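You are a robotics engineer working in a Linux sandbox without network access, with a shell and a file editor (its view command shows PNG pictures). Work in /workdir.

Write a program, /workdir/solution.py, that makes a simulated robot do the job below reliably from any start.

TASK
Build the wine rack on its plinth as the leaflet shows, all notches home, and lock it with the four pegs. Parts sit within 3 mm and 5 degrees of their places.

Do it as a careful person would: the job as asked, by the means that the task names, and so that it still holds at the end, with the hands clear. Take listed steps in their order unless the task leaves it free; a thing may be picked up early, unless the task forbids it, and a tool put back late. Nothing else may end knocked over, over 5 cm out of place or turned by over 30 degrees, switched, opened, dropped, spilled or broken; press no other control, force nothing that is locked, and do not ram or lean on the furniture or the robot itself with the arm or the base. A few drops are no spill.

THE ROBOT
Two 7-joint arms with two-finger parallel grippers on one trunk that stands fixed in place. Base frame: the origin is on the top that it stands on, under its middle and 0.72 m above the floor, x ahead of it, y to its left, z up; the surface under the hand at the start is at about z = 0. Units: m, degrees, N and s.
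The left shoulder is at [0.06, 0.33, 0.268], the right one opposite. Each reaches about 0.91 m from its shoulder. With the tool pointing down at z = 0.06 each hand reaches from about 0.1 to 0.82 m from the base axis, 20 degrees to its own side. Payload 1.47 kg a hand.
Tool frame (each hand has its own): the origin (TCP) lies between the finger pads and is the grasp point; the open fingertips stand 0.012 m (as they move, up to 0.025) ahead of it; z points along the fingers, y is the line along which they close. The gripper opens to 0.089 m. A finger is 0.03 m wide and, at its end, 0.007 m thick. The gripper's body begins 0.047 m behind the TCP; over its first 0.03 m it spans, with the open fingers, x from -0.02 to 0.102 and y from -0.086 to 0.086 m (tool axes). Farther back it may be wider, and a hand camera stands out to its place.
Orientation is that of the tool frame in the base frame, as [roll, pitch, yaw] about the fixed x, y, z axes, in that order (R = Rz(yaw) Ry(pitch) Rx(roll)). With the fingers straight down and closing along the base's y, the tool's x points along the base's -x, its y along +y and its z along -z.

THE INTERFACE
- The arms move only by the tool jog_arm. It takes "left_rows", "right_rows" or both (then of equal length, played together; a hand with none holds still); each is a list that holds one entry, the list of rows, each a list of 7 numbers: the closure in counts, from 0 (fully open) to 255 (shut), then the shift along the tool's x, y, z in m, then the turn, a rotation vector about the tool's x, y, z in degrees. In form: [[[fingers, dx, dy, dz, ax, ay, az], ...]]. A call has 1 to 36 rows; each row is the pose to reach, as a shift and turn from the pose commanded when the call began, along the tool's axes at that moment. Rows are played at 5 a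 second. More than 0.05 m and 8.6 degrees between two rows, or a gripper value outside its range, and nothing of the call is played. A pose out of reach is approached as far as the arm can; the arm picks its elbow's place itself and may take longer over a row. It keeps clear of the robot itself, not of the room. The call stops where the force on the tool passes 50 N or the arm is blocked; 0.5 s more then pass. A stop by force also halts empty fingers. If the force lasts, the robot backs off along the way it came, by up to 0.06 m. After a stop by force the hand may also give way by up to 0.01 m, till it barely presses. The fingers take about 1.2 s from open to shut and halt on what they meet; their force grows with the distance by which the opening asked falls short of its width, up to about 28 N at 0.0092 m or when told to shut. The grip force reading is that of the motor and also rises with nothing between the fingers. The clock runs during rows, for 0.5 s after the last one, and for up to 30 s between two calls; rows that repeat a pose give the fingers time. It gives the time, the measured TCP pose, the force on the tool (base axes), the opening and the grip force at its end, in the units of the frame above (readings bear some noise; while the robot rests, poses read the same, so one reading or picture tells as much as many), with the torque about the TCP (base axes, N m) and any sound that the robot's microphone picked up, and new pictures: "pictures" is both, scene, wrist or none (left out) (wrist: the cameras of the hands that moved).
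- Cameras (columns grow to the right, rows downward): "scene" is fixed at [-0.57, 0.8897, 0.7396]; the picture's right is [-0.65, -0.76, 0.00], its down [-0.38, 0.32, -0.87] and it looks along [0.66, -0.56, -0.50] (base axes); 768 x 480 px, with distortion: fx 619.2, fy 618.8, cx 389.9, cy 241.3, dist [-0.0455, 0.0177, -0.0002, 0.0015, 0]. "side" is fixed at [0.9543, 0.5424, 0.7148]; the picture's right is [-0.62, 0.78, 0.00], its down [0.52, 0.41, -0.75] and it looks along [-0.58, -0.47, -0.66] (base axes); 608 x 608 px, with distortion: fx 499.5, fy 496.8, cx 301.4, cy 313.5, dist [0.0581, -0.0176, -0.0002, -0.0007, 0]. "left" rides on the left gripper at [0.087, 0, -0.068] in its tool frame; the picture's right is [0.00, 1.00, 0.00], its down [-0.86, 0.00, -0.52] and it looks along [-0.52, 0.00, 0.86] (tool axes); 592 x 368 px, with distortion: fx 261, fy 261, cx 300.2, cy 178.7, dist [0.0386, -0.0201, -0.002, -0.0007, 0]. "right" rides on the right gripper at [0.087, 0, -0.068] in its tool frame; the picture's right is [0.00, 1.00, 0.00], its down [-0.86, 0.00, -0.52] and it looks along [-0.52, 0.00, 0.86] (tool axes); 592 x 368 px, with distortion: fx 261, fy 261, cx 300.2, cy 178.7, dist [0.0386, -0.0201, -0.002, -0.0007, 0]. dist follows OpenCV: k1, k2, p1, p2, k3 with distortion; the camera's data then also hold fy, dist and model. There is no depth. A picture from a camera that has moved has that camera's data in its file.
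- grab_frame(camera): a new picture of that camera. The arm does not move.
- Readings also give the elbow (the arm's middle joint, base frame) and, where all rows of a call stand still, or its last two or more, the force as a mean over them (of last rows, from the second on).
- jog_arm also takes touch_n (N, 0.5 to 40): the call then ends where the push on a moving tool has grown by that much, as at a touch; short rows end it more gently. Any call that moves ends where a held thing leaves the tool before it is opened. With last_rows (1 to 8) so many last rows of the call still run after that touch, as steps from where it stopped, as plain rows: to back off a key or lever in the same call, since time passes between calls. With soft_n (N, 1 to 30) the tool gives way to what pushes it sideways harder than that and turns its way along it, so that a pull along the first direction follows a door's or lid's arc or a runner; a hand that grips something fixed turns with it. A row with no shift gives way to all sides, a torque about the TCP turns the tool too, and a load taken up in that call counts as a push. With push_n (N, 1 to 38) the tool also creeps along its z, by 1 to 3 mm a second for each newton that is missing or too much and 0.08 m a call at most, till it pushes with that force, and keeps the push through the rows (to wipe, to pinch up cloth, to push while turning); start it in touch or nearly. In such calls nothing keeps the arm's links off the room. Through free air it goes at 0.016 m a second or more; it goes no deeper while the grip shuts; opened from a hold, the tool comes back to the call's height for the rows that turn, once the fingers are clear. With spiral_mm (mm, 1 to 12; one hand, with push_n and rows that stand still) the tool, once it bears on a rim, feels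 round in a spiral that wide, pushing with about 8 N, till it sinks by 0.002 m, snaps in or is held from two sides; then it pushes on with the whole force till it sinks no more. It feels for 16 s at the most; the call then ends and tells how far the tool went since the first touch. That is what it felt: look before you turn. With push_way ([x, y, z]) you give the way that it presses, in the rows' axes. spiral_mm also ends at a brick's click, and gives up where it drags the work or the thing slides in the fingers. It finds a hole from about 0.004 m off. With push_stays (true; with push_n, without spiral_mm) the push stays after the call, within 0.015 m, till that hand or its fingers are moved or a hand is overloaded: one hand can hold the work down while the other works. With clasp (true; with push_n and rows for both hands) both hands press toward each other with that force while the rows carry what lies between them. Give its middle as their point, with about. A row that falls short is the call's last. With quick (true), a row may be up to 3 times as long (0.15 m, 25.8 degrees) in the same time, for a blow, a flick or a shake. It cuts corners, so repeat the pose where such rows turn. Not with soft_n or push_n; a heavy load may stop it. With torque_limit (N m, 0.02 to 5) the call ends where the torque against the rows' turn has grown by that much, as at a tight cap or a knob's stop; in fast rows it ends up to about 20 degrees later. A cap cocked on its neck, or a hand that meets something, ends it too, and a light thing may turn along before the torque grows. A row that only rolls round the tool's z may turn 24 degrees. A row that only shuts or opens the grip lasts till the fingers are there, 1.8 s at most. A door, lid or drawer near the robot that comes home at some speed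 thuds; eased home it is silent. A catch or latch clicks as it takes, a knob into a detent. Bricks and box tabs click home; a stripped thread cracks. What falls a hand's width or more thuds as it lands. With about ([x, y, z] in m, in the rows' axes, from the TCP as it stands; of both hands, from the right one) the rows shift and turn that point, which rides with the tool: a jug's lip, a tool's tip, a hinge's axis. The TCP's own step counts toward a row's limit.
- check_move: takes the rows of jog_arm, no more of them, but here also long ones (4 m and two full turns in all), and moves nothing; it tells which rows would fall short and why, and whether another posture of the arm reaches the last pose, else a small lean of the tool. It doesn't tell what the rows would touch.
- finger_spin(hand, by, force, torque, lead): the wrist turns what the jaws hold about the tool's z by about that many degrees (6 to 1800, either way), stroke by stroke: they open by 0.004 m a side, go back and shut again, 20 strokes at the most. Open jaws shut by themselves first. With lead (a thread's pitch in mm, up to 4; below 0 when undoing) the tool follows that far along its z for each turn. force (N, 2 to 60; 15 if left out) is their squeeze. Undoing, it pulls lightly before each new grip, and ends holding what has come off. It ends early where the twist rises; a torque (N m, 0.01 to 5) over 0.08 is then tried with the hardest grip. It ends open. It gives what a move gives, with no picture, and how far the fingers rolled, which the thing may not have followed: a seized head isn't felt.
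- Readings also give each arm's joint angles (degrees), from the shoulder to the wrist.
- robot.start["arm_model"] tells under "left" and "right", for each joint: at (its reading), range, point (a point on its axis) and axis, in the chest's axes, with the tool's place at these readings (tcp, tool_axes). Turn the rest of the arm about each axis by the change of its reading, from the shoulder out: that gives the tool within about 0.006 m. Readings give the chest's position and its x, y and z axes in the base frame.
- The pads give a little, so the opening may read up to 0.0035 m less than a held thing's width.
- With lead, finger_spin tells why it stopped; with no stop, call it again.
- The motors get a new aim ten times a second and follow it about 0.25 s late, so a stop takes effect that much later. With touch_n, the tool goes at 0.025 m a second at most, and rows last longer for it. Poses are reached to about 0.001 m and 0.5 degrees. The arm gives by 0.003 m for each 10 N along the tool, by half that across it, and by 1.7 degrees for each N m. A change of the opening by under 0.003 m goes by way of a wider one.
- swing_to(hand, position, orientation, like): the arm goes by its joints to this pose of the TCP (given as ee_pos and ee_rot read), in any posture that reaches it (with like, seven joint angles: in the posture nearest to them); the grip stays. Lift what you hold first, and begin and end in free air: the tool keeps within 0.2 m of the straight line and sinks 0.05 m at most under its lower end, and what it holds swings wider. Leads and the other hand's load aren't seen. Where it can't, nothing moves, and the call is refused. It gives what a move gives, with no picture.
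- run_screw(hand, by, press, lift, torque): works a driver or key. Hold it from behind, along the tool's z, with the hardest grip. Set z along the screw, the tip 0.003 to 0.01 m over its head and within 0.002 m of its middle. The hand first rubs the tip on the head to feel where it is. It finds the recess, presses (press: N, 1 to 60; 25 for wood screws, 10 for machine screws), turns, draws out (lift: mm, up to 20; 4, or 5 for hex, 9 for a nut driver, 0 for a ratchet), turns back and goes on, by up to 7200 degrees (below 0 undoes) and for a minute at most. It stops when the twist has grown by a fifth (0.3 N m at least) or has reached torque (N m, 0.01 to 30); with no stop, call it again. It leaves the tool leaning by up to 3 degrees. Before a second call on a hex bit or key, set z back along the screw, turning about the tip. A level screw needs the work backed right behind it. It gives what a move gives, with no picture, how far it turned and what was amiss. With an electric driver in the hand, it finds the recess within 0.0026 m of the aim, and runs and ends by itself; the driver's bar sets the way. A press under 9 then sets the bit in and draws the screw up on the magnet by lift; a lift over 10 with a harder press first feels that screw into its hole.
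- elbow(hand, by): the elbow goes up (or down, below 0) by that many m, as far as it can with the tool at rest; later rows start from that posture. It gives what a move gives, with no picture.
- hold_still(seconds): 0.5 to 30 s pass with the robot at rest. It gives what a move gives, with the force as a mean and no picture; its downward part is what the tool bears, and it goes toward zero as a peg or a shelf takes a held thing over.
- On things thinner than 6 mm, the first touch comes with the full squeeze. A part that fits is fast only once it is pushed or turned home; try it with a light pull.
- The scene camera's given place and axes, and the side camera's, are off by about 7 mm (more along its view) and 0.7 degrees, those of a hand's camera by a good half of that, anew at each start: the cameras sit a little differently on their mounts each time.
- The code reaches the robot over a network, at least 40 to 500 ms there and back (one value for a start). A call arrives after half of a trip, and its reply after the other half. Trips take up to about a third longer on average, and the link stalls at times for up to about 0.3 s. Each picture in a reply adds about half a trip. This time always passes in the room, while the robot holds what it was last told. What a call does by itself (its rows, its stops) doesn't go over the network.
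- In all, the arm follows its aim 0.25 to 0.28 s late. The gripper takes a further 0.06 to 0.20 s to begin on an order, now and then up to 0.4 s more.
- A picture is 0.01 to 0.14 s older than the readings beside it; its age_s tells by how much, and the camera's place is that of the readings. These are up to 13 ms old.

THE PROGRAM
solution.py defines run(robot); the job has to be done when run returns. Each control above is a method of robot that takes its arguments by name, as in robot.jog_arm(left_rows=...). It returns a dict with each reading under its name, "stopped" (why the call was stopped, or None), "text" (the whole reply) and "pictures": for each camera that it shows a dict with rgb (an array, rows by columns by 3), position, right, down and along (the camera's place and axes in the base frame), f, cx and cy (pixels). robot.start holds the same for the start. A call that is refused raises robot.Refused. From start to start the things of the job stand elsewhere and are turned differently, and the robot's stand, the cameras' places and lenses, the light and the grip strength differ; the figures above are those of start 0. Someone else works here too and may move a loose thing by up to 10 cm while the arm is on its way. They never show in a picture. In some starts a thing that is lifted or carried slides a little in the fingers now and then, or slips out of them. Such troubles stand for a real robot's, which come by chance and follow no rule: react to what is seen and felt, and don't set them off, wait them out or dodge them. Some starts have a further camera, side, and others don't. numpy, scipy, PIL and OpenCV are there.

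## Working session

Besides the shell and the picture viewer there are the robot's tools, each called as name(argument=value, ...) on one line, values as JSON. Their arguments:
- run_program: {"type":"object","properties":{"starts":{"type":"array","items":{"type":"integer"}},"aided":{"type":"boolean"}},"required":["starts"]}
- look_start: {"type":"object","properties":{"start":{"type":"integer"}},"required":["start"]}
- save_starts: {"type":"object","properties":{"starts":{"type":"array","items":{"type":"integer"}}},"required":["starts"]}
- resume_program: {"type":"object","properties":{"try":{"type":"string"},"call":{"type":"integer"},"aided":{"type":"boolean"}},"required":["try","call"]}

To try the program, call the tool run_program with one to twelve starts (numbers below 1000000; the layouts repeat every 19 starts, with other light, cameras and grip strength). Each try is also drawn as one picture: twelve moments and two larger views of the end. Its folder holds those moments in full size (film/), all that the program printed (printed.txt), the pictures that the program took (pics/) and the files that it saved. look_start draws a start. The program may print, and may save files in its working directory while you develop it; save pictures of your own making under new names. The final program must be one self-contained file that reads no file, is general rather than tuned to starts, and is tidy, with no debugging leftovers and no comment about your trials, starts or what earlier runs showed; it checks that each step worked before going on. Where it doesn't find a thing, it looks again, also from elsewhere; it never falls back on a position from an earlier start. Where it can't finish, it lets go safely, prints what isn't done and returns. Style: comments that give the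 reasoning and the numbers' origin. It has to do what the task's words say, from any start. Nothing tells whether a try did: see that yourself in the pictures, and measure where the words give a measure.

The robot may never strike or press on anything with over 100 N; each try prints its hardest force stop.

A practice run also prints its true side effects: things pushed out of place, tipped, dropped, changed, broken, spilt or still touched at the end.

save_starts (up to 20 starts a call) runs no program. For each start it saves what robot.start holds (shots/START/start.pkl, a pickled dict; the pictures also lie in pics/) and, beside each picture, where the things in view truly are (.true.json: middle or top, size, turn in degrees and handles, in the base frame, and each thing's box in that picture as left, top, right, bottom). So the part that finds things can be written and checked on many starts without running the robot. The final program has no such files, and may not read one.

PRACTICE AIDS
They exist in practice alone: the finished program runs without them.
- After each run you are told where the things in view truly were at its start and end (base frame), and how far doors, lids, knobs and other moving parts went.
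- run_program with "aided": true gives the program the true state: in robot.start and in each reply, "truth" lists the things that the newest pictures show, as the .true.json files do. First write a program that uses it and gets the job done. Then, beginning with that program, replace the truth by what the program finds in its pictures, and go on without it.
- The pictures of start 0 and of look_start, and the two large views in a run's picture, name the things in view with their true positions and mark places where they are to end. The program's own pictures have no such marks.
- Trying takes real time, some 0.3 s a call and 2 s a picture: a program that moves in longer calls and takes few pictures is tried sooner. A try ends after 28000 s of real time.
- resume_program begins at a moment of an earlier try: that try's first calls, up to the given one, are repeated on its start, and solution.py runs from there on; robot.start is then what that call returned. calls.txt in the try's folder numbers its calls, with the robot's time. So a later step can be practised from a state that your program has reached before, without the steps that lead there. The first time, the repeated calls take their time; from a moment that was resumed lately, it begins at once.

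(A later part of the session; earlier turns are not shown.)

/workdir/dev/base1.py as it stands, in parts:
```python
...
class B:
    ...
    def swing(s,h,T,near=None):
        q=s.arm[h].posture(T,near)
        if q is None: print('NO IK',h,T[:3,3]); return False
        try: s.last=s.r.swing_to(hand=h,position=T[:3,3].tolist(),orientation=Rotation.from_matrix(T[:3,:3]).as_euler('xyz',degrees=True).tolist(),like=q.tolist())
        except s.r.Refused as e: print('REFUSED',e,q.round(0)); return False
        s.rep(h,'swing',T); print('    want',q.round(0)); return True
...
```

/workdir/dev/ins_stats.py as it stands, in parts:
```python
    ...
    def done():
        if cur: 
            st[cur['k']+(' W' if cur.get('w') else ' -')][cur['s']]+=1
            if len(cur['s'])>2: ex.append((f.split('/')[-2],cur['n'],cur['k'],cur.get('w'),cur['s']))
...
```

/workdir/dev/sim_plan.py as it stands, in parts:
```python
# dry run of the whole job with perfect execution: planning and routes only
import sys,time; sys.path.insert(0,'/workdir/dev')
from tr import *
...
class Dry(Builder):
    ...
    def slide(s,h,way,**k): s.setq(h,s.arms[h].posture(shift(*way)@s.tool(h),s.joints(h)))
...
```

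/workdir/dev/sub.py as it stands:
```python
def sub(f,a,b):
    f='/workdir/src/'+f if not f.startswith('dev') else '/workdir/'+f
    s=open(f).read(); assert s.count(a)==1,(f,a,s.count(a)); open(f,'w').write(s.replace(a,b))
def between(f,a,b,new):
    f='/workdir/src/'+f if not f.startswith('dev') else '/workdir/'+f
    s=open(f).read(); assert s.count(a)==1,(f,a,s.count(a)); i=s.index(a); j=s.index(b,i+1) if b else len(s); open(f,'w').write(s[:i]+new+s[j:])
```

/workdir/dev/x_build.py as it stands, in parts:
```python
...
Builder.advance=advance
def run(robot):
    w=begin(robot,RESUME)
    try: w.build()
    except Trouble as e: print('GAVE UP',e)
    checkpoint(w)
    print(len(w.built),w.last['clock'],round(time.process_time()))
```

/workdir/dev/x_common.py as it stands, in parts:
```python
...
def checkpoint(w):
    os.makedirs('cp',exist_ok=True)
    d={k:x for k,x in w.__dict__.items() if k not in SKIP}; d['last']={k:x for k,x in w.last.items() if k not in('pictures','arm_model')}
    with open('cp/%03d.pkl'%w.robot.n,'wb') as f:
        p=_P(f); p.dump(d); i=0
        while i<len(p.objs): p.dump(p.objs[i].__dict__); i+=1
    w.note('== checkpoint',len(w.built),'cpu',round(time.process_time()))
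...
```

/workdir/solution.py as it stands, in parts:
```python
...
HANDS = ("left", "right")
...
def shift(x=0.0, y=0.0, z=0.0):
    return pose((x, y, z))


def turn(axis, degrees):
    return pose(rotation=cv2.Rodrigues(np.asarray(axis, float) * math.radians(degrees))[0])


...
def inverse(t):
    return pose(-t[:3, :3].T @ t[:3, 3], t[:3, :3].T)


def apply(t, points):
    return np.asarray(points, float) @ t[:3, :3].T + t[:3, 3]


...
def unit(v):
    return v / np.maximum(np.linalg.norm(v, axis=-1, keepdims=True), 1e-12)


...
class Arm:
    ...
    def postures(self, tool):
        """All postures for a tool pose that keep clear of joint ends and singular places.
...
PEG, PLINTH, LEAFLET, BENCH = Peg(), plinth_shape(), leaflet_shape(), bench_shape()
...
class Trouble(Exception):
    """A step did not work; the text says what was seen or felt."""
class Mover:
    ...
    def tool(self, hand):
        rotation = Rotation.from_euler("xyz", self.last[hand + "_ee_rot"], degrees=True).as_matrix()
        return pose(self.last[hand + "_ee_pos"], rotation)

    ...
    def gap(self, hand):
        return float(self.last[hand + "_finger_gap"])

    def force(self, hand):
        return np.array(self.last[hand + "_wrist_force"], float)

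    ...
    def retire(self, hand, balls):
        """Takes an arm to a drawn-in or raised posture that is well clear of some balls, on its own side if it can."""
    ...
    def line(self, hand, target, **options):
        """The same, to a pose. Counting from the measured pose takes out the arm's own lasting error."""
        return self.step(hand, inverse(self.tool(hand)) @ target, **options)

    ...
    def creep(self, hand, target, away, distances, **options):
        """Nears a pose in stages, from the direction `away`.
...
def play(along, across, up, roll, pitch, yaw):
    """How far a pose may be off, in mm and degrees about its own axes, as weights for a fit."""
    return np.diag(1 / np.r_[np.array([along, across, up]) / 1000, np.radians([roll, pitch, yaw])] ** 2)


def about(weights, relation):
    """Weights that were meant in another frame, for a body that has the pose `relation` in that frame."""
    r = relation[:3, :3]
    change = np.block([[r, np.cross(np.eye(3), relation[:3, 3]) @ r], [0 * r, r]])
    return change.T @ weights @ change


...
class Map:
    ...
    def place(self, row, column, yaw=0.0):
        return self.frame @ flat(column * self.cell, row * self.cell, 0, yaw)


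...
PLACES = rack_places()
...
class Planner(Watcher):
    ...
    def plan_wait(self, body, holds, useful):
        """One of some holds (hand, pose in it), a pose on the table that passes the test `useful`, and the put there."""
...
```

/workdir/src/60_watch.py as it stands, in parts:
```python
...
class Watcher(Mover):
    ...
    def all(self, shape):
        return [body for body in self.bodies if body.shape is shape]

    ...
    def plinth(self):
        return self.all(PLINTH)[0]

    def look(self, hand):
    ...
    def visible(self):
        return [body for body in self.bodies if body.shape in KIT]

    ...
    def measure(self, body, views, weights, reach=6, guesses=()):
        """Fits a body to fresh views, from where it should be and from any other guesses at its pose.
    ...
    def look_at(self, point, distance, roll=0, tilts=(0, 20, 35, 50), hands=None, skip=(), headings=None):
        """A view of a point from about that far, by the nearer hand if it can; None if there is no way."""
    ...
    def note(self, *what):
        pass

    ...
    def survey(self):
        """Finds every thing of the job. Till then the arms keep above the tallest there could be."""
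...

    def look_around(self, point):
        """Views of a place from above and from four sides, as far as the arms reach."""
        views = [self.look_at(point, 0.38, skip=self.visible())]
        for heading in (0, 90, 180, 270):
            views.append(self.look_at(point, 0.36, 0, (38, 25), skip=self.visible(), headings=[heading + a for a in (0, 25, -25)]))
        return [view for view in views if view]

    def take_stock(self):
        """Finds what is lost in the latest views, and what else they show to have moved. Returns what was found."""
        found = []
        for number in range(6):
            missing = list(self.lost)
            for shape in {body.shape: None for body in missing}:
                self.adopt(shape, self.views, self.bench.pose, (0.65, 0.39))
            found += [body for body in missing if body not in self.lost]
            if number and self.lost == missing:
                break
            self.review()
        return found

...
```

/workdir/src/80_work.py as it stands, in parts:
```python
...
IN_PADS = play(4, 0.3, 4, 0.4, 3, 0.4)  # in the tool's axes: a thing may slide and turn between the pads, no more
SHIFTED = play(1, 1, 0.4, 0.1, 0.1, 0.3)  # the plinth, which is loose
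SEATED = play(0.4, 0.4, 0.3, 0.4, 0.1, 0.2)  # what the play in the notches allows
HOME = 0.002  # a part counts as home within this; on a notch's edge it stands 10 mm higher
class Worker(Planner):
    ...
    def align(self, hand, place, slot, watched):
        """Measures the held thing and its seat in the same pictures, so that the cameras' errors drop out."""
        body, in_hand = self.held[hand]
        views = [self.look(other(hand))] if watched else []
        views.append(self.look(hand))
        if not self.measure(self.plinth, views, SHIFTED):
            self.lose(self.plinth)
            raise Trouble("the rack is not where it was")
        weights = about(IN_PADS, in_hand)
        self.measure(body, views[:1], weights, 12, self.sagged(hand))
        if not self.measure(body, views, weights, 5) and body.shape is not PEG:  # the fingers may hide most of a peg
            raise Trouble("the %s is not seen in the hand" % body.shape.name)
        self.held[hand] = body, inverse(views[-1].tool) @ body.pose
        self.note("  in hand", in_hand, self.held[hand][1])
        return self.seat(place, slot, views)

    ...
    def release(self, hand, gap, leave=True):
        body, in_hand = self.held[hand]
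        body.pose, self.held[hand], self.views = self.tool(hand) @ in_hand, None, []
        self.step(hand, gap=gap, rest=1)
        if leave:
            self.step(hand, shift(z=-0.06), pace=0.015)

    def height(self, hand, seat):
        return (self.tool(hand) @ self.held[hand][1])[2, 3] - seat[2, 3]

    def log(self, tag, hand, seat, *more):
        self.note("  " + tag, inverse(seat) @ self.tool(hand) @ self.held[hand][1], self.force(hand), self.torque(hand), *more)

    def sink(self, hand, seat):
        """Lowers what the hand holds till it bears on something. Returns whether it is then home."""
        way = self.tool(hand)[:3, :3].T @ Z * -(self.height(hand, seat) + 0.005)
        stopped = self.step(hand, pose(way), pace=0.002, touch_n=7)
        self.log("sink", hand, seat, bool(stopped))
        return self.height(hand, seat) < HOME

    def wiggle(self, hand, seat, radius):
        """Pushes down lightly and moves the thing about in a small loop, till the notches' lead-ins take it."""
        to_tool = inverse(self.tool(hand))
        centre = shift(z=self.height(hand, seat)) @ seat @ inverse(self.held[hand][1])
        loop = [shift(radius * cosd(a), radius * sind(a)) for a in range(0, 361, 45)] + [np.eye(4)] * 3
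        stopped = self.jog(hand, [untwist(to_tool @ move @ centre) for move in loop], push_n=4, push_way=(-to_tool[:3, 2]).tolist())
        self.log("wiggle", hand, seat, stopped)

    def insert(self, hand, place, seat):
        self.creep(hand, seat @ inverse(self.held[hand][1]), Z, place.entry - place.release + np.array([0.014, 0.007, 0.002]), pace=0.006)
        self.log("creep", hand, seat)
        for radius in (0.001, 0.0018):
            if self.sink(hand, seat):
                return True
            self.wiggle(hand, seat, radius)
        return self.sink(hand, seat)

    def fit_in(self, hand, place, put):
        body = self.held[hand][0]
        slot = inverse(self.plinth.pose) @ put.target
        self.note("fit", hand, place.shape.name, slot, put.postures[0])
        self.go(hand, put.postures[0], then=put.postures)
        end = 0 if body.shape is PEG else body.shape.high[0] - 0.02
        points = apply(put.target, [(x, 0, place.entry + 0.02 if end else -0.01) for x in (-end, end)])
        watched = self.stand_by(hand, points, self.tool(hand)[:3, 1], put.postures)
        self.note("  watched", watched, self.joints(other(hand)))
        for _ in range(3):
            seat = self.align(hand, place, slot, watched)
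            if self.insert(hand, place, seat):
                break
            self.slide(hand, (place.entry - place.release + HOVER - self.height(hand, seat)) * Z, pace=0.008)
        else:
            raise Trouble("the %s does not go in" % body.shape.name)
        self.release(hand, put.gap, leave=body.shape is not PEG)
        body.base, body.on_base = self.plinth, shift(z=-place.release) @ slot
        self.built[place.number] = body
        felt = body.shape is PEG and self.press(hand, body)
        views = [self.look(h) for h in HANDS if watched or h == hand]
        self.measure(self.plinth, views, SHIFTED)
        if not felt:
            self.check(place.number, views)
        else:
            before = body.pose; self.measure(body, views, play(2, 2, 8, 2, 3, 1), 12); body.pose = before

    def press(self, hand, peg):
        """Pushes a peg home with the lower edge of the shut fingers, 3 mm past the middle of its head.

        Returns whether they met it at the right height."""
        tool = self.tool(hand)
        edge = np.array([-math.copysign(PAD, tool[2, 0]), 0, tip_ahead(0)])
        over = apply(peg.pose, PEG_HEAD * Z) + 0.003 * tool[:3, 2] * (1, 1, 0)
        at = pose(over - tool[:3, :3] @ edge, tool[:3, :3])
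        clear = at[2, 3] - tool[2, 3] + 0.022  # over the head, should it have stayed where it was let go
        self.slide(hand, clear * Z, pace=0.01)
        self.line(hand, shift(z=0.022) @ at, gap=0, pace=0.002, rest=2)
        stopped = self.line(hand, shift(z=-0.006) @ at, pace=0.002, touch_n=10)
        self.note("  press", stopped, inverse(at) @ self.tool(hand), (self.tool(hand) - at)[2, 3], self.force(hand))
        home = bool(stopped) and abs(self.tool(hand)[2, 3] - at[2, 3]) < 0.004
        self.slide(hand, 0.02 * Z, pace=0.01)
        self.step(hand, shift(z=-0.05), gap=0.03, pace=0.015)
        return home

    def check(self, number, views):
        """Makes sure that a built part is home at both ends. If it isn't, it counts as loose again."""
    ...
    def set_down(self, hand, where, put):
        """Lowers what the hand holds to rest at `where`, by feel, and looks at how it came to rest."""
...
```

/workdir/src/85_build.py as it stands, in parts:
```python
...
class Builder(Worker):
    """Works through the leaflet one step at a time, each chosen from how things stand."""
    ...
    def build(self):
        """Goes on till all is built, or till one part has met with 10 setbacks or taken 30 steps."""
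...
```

```bash
cd /workdir && cat > /tmp/e1.py <<'E'
import sys; sys.path.insert(0,'/workdir/dev')
from sub import *
between('80_work.py','    def insert(self, hand, place, seat):','    def fit_in(','''    def insert(self, hand, place, seat):
        """Lowers what the hand holds onto its seat and feels about there. Returns whether it went home.

        A peg's tip finds its hole from 1.5 mm off. Dragged over the bar it would stick and swing the peg between
        the pads, so it is lifted from try to try, first to the two sides toward which it can swing."""
        at, over = seat @ inverse(self.held[hand][1]), place.entry - place.release
        self.creep(hand, at, Z, over + np.array([0.014, 0.007, 0.002]), pace=0.006)
        self.log("creep", hand, seat)
        for attempt, angle in enumerate((90, 270, 30, 210, 150, 330)[:6 if place.shape is PEG else 2]):
            if self.sink(hand, seat):
                return True
            if place.shape is PEG and self.height(hand, seat) > over - 0.003:
                aside = apply(turn(Z, angle), 0.0022 * unit(at[:3, 1] * (1, 1, 0)))
                self.creep(hand, shift(*aside) @ at, Z, over + np.array([0.005, 0.002]), pace=0.006)
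            else:
                self.wiggle(hand, seat, 0.0018 if attempt else 0.001)
        return self.sink(hand, seat)

''')
sub('80_work.py','''        else:
            raise Trouble("the %s does not go in" % body.shape.name)
''','''        else:
            self.shunned.append((hand, put.postures[0]))
            raise Trouble("the %s does not go in" % body.shape.name)
''')
sub('80_work.py','''        felt = body.shape is PEG and self.press(hand, body)
        views = [self.look(h) for h in HANDS if watched or h == hand]
        self.measure(self.plinth, views, SHIFTED)
        if not felt:
            self.check(place.number, views)
        else:
            before = body.pose; self.measure(body, views, play(2, 2, 8, 2, 3, 1), 12); body.pose = before
''','''        if body.shape is not PEG or not self.press(hand, body):
            views = [self.look(h) for h in HANDS if watched or h == hand]
            self.measure(self.plinth, views, SHIFTED)
            self.check(place.number, views)
''')
sub('80_work.py','''        Returns whether they met it at the right height."""''','''        They aim 6 mm too deep, which gives 5 to 10 N. Returns whether the head stopped them at the right height."""''')
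sub('80_work.py','''        stopped = self.line(hand, shift(z=-0.006) @ at, pace=0.002, touch_n=10)
        self.note("  press", stopped, inverse(at) @ self.tool(hand), (self.tool(hand) - at)[2, 3], self.force(hand))
        home = bool(stopped) and abs(self.tool(hand)[2, 3] - at[2, 3]) < 0.004
''','''        self.line(hand, shift(z=-0.006) @ at, pace=0.002, touch_n=10)
        self.note("  press", inverse(at) @ self.tool(hand), (self.tool(hand) - at)[2, 3], self.force(hand))
        home = abs(self.tool(hand)[2, 3] - at[2, 3]) < HOME + 0.0005
''')
sub('80_work.py','''        weights = about(IN_PADS, in_hand)
''','''        weights = about(IN_PADS if watched or body.shape is not PEG else SLID, in_hand)
''')
sub('80_work.py','''SHIFTED = play(''','''SLID = play(4, 0.3, 4, 0.4, 0.4, 0.4)  # the same for a peg that only its own hand sees, which would misjudge a turn
SHIFTED = play(''')
sub('60_watch.py','''        return self.all(PLINTH)[0]
''','''        return next(body for body in self.bodies + self.lost if body.shape is PLINTH)
''')
between('60_watch.py','    def look_around(','    def take_stock(','''    def look_around(self, point):
        """Takes views of a place from above and from four sides, as far as the arms reach."""
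        self.look_at(point, 0.38, skip=self.visible())
        for heading in (0, 90, 180, 270):
            self.look_at(point, 0.36, 0, (38, 25), skip=self.visible(), headings=[heading + a for a in (0, 25, -25)])

''')
open('/workdir/src/85_build.py','a').write('''
    def let_go(self, hand):
        """Puts down what a hand holds: on a free place if there is a way to one, else where it is, by feel."""
        wait = self.plan_wait(self.held[hand][0], [(hand, self.held[hand][1])], lambda where: True)
        if wait:
            with contextlib.suppress(Trouble):
                self.set_down(hand, *wait[2:])
        if self.held[hand]:
            self.slide(hand, -self.tool(hand)[2, 3] * Z, pace=0.012, touch_n=4)
            self.release(hand, self.gap(hand) + 0.01)

    def finish(self):
        """Leaves both hands empty and well clear of the rack, and tells what isn't done."""
        self.shunned = []
        for hand in HANDS:
            with contextlib.suppress(Trouble):
                if self.held[hand]:
                    self.let_go(hand)
                if self.built:
                    self.retire(hand, np.c_[apply(self.plinth.pose, [(x, 0, 0.17) for x in (-0.08, 0.08)]), (0.2, 0.2)])
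        missing = collections.Counter(place.shape.name for place in PLACES if place.number not in self.built)
        if missing:
            print("Not built in:", ", ".join("%d x %s" % (count, name) for name, count in missing.items()))
        else:
            print("The rack is built and pegged.")
''')
open('/workdir/src/90_run.py','w').write('''

def run(robot):
    builder = Builder(robot)
    try:
        builder.survey()
        builder.build()
    except Trouble as trouble:
        print("Stopped:", trouble)
    finally:
        builder.finish()
''')
sub('dev/x_build.py','''    checkpoint(w)
    print(''','''    checkpoint(w); w.finish()
    print(''')
E
python3 /tmp/e1.py
cat > dev/final.py <<'E'
# builds the clean solution.py from src (drops the notes)
import glob,re,ast
s=''.join(open(f).read() for f in sorted(glob.glob('/workdir/src/*.py')))
s=re.sub(r'    def note\(self, \*what\):\n        pass\n\n','',s)
s=re.sub(r'    def log\(self, tag.*\n.*\n\n','',s)
s=re.sub(r'(?m)^ *self\.(note|log)\(.*\n','',s)
t=ast.parse(s)
for f in ast.walk(t):
    if isinstance(f,ast.FunctionDef):
        st={n.id for n in ast.walk(f) if isinstance(n,ast.Name) and isinstance(n.ctx,ast.Store)}|{a.arg for a in f.args.args}
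        ld={n.id for n in ast.walk(f) if isinstance(n,ast.Name) and isinstance(n.ctx,ast.Load)}
        if st-ld-{'_','self'}: print('unused in',f.name,st-ld-{'_','self'})
names=[n.name for n in ast.walk(t) if isinstance(n,(ast.FunctionDef,ast.ClassDef))]+[x.id for n in t.body if isinstance(n,ast.Assign) for x in ast.walk(n) if isinstance(x,ast.Name) and isinstance(x.ctx,ast.Store)]
for n in set(names):
    if len(re.findall(r'\b%s\b'%n,s))<2 and not n.startswith('__'): print('never used',n)
open('/workdir/solution.py','w').write(s); print(s.count('\n'),'lines; longest',max(map(len,s.split('\n'))))
E
python3 dev/final.py; dev/build.sh dev/x_common.py dev/x_build.py; (timeout 560 python3 dev/sim_plan.py 0 1 2 3 4 5 6 7 8 > /tmp/d1.txt & timeout 560 python3 dev/sim_plan.py 9 10 11 12 13 14 15 16 17 18 > /tmp/d2.txt; wait); cat /tmp/d1.txt /tmp/d2.txt | cut -c1-420
```

```text
unused in sink {'stopped'}
unused in wiggle {'stopped'}
unused in set_down {'stopped'}
never used run
never used force
2399 lines; longest 149
0 18 43s Ur2/28,33 Ul6/29,44 Rl2/29,35 Rl2/29,35 Pr1/29,35 Pr1/29,35 Rl2/29,35 Rr2/29,35 Pr1/29,35 Pr1/29,35 Rr2/29,35 Rr5/29,35 Br1/30,46 Br1/29,35 gl0/30,38 gr0/30,38 gl0/30,38 gr1/30,43
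1 18 52s gl2>(0.28,0.54) Ul2/28,30 Ul2/28,33 Rl2/29,35 Rr2/29,35 Pl1/29,35 Pl1/29,35 Rr2/29,35 Rr2/29,35 Pl1/29,35 Pl1/30,46 Rr2/29,35 Rr6/38,59 Bl4/29,35 Bl7/29,41 gl0/30,38 gr0/30,38 gr0/30,38 gl1/30,43
2 18 41s gl5>(0.26,-0.00) Ur2/28,33 Ur9/29,44 Rr2/29,41 Rr2/29,35 Pr1/29,35 Pr1/30,46 Rr2/29,35 Rr2/29,35 Pr1/29,35 Pr1/30,46 Rr2/30,46 Rr2/30,46 Br1/29,35 Br2/29,41 gr0/30,43 gr0/32,61 gr0/32,61 gr2/30,38
3 18 35s Ul2/28,33 Ur2/28,39 Rl2/29,35 Rl2/29,35 Pl1/29,35 Pr1/30,46 Rl2/29,35 Rl2/29,35 Pl1/29,41 Pl1/29,35 Rl2/29,35 Rl2/29,35 Bl1/30,46 Bl1/29,35 gr0/30,38 gl1/30,38 gr0/30,38 gl2/31,59
4 18 35s Ur2/28,39 Ur11 {11s}/28,39 Rl2/29,35 Rl2/29,35 Pr1/29,35 Pr1/30,50 Rl2/29,35 Rr2/29,35 Pr1/29,35 Pr1/29,35 Rr2/29,35 Rr2/29,35 Bl2/29,35 Br3/30,46 gl0/30,38 gl0/30,38 gr0/31,48 gr2/38,52
5 18 41s Ul2/37,55 Ur4/28,33 Rl2/30,46 Rl2/29,35 Pr1/29,35 Pl1/29,35 Rl2/29,35 Rl2/29,35 Pl1/29,35 Pl1/29,35 Rl2/30,46 Rl2/30,46 Bl1/29,35 Bl2/30,46 gl1/30,38 gr4/40,73 gl4/30,38 gl22>(0.10,0.07) gr3/40,65
6 18 38s gl21>(0.38,0.38) gl17>(0.35,0.56) Ul2/28,22 Ul6/28,39 Rr2/29,35 Rr2/29,35 Pl1/29,41 Pl1/29,41 Rr2/29,35 Rr2/29,35 Pl1/29,35 Pl1/29,41 Rr2/29,35 Rr3/29,35 Bl1/29,35 Bl3/30,46 gl1/30,38 gl1/30,38 gl1/37,59 gl11>(0.38,0.38) gl1/30,43
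7 18 19s gl11>(0.24,0.06) Ul2/29,44 Ul5/28,33 Rl2/29,41 Rr2/29,41 Pl1/29,35 Pl1/29,35 Rr2/29,35 Rr2/29,35 Pl1/29,35 Pl1/29,35 Rr2/29,35 Rr3/30,46 Bl1/29,35 Bl1/29,35 gl0/30,43 gr0/30,43 gr4/30,39 gl10/31,51
8 18 35s gl4>(0.29,0.04) gl9>(0.24,0.06) Ul2/28,33 Ul8/29,44 Rl2/28,24 Rr2/29,41 Pl1/29,35 Pl1/29,35 Rr2/30,46 Rr2/29,35 Pl1/29,35 Pl1/29,35 Rr2/29,35 Rr4/30,46 Bl1/29,35 Bl1/29,35 gr0/30,43 gr1/30,38 gr1/30,38 gl1/31,49
9 18 73s Ul2/28,33 Ul6/37,64 Rl2/30,46 Rr2/29,35 Pl1/30,58 Pl1/29,35 Rr2/37,34 Rr2/28,24 Pl1/29,41 Pl1/29,35 Rr4/BLIND {15s} Rr8/29,41 {8s} Bl1/29,35 Bl5/29,35 gl0/30,38 gl0/30,38 gl1/30,38 gl11>(0.55,-0.01) gr0/30,38
10 18 96s Ur2/28,22 Ur33 {45s}/48,43 Rr2/30,58 Rr2/29,41 Pr1/29,41 Pr1/30,46 Rr2/30,50 Rr2/29,35 Pr1/30,46 Pr1/30,50 Rr2/29,35 Rr2/29,35 Br2/29,35 Br2/30,46 gl0/30,38 gl1/30,38 gr1/40,60 gl4/31,48
11 18 37s gl11>(0.55,-0.01) gl23>(0.43,-0.01) Ul2/28,22 Ul2/29,44 Rl2/29,35 Rr2/29,35 Pl1/30,46 Pl1/30,46 Rr2/29,35 Rr2/29,35 Pl1/30,46 Pl1/30,46 Rr2/29,35 Rr15/29,35 Bl1/29,35 Bl5/29,41 gr0/30,38 gr0/30,38 gr0/30,38 gl4/30,43
12 18 35s gl0>(0.24,0.06) gl0>(0.27,0.02) Ul2/28,33 Ul2/28,33 Rl2/29,41 Rr2/30,50 Pl1/29,35 Pl1/29,35 Rr2/29,35 Rr2/29,35 Pl1/29,35 Pl1/29,35 Rr2/29,35 Rr10/30,46 Bl1/29,35 Bl4/30,46 gr0/30,43 gr1/30,38 gr1/30,38 gl2/31,48
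13 18 36s gl2>(0.12,0.07) Ul2/28,33 Ul8/37,55 Rl2/30,46 Rl2/30,46 Pr1/29,35 Pl1/29,35 Rl2/29,35 Rl2/30,46 Pl1/29,35 Pl4/29,35 Rl2/29,35 Rl2/29,41 Bl2/30,46 Bl2/29,35 gr0/30,43 gl0/30,39 gr1/40,66 gr4/30,39
14 18 27s Ul2/36,32 Ul2/28,39 Rl2/29,35 Rr2/29,35 Pl1/29,35 Pl1/29,41 Rr2/29,35 Rr2/29,35 Pl1/29,35 Pl1/29,35 Rr2/29,35 Rl2/29,35 Bl2/29,35 Bl9/30,46 gr0/30,38 gr0/30,38 gr7/30,37 gr1>(0.55,-0.08) gl0/30,43
15 18 45s Ur2/36,38 Ur12 {15s}/29,44 Rr2/29,35 Rr2/29,35 Pr1/30,46 Pr1/30,46 Rr2/30,46 Rr2/30,46 Pr1/30,46 Pr1/30,46 Rr2/29,35 Rl3/29,35 Br2/29,41 Br3/29,35 gl0/30,38 gr4/30,37 gr6/30,38 gr7/30,53
16 18 35s gl2>(0.24,0.14) gl23>(0.29,0.18) gl7>(0.24,0.22) Ul2/29,44 Ul2/28,33 Rr2/30,50 Rr2/30,50 Pl1/29,35 Pl1/29,35 Rr2/28,24 Rr2/29,35 Pl1/29,35 Pl1/29,35 Rr2/29,35 Rr4/30,46 Bl1/29,35 Bl10/29,35 gr0/30,43 gr0/30,38 gr0/30,38 gr1/30,38
17 18 52s gr26 {8s}>(0.18,-0.02) Ur2/29,48 Ur3/28,22 Rr2/37,50 Rr2/30,46 Pr1/28,24 Pr1/30,50 Rr2/30,46 Rr2/29,35 Pr1/29,41 Pr1/30,50 Rr2/29,35 Rr2/29,35 Br1/29,35 Br1/29,41 gr1/30,38 gr1/30,38 gr2/31,48 gl1>(0.15,-0.02) gr0/38,52
18 18 62s gr2>(0.34,0.11) gr11>(0.29,0.07) Ul2/29,48 Ul7/28,33 Rr2/29,35 Rr2/29,35 Pl1/29,41 Pr1/30,46 Rr2/29,35 Rr2/29,35 Pl1/30,46 Pr1/30,46 Rr2/30,46 Rr11/29,35 Bl1/30,46 {13s} Bl4/29,35 gr0/30,38 gr0/30,43 gl0/30,38 gl5 {8s}>(0.36,0.11) gr0/30,38
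```

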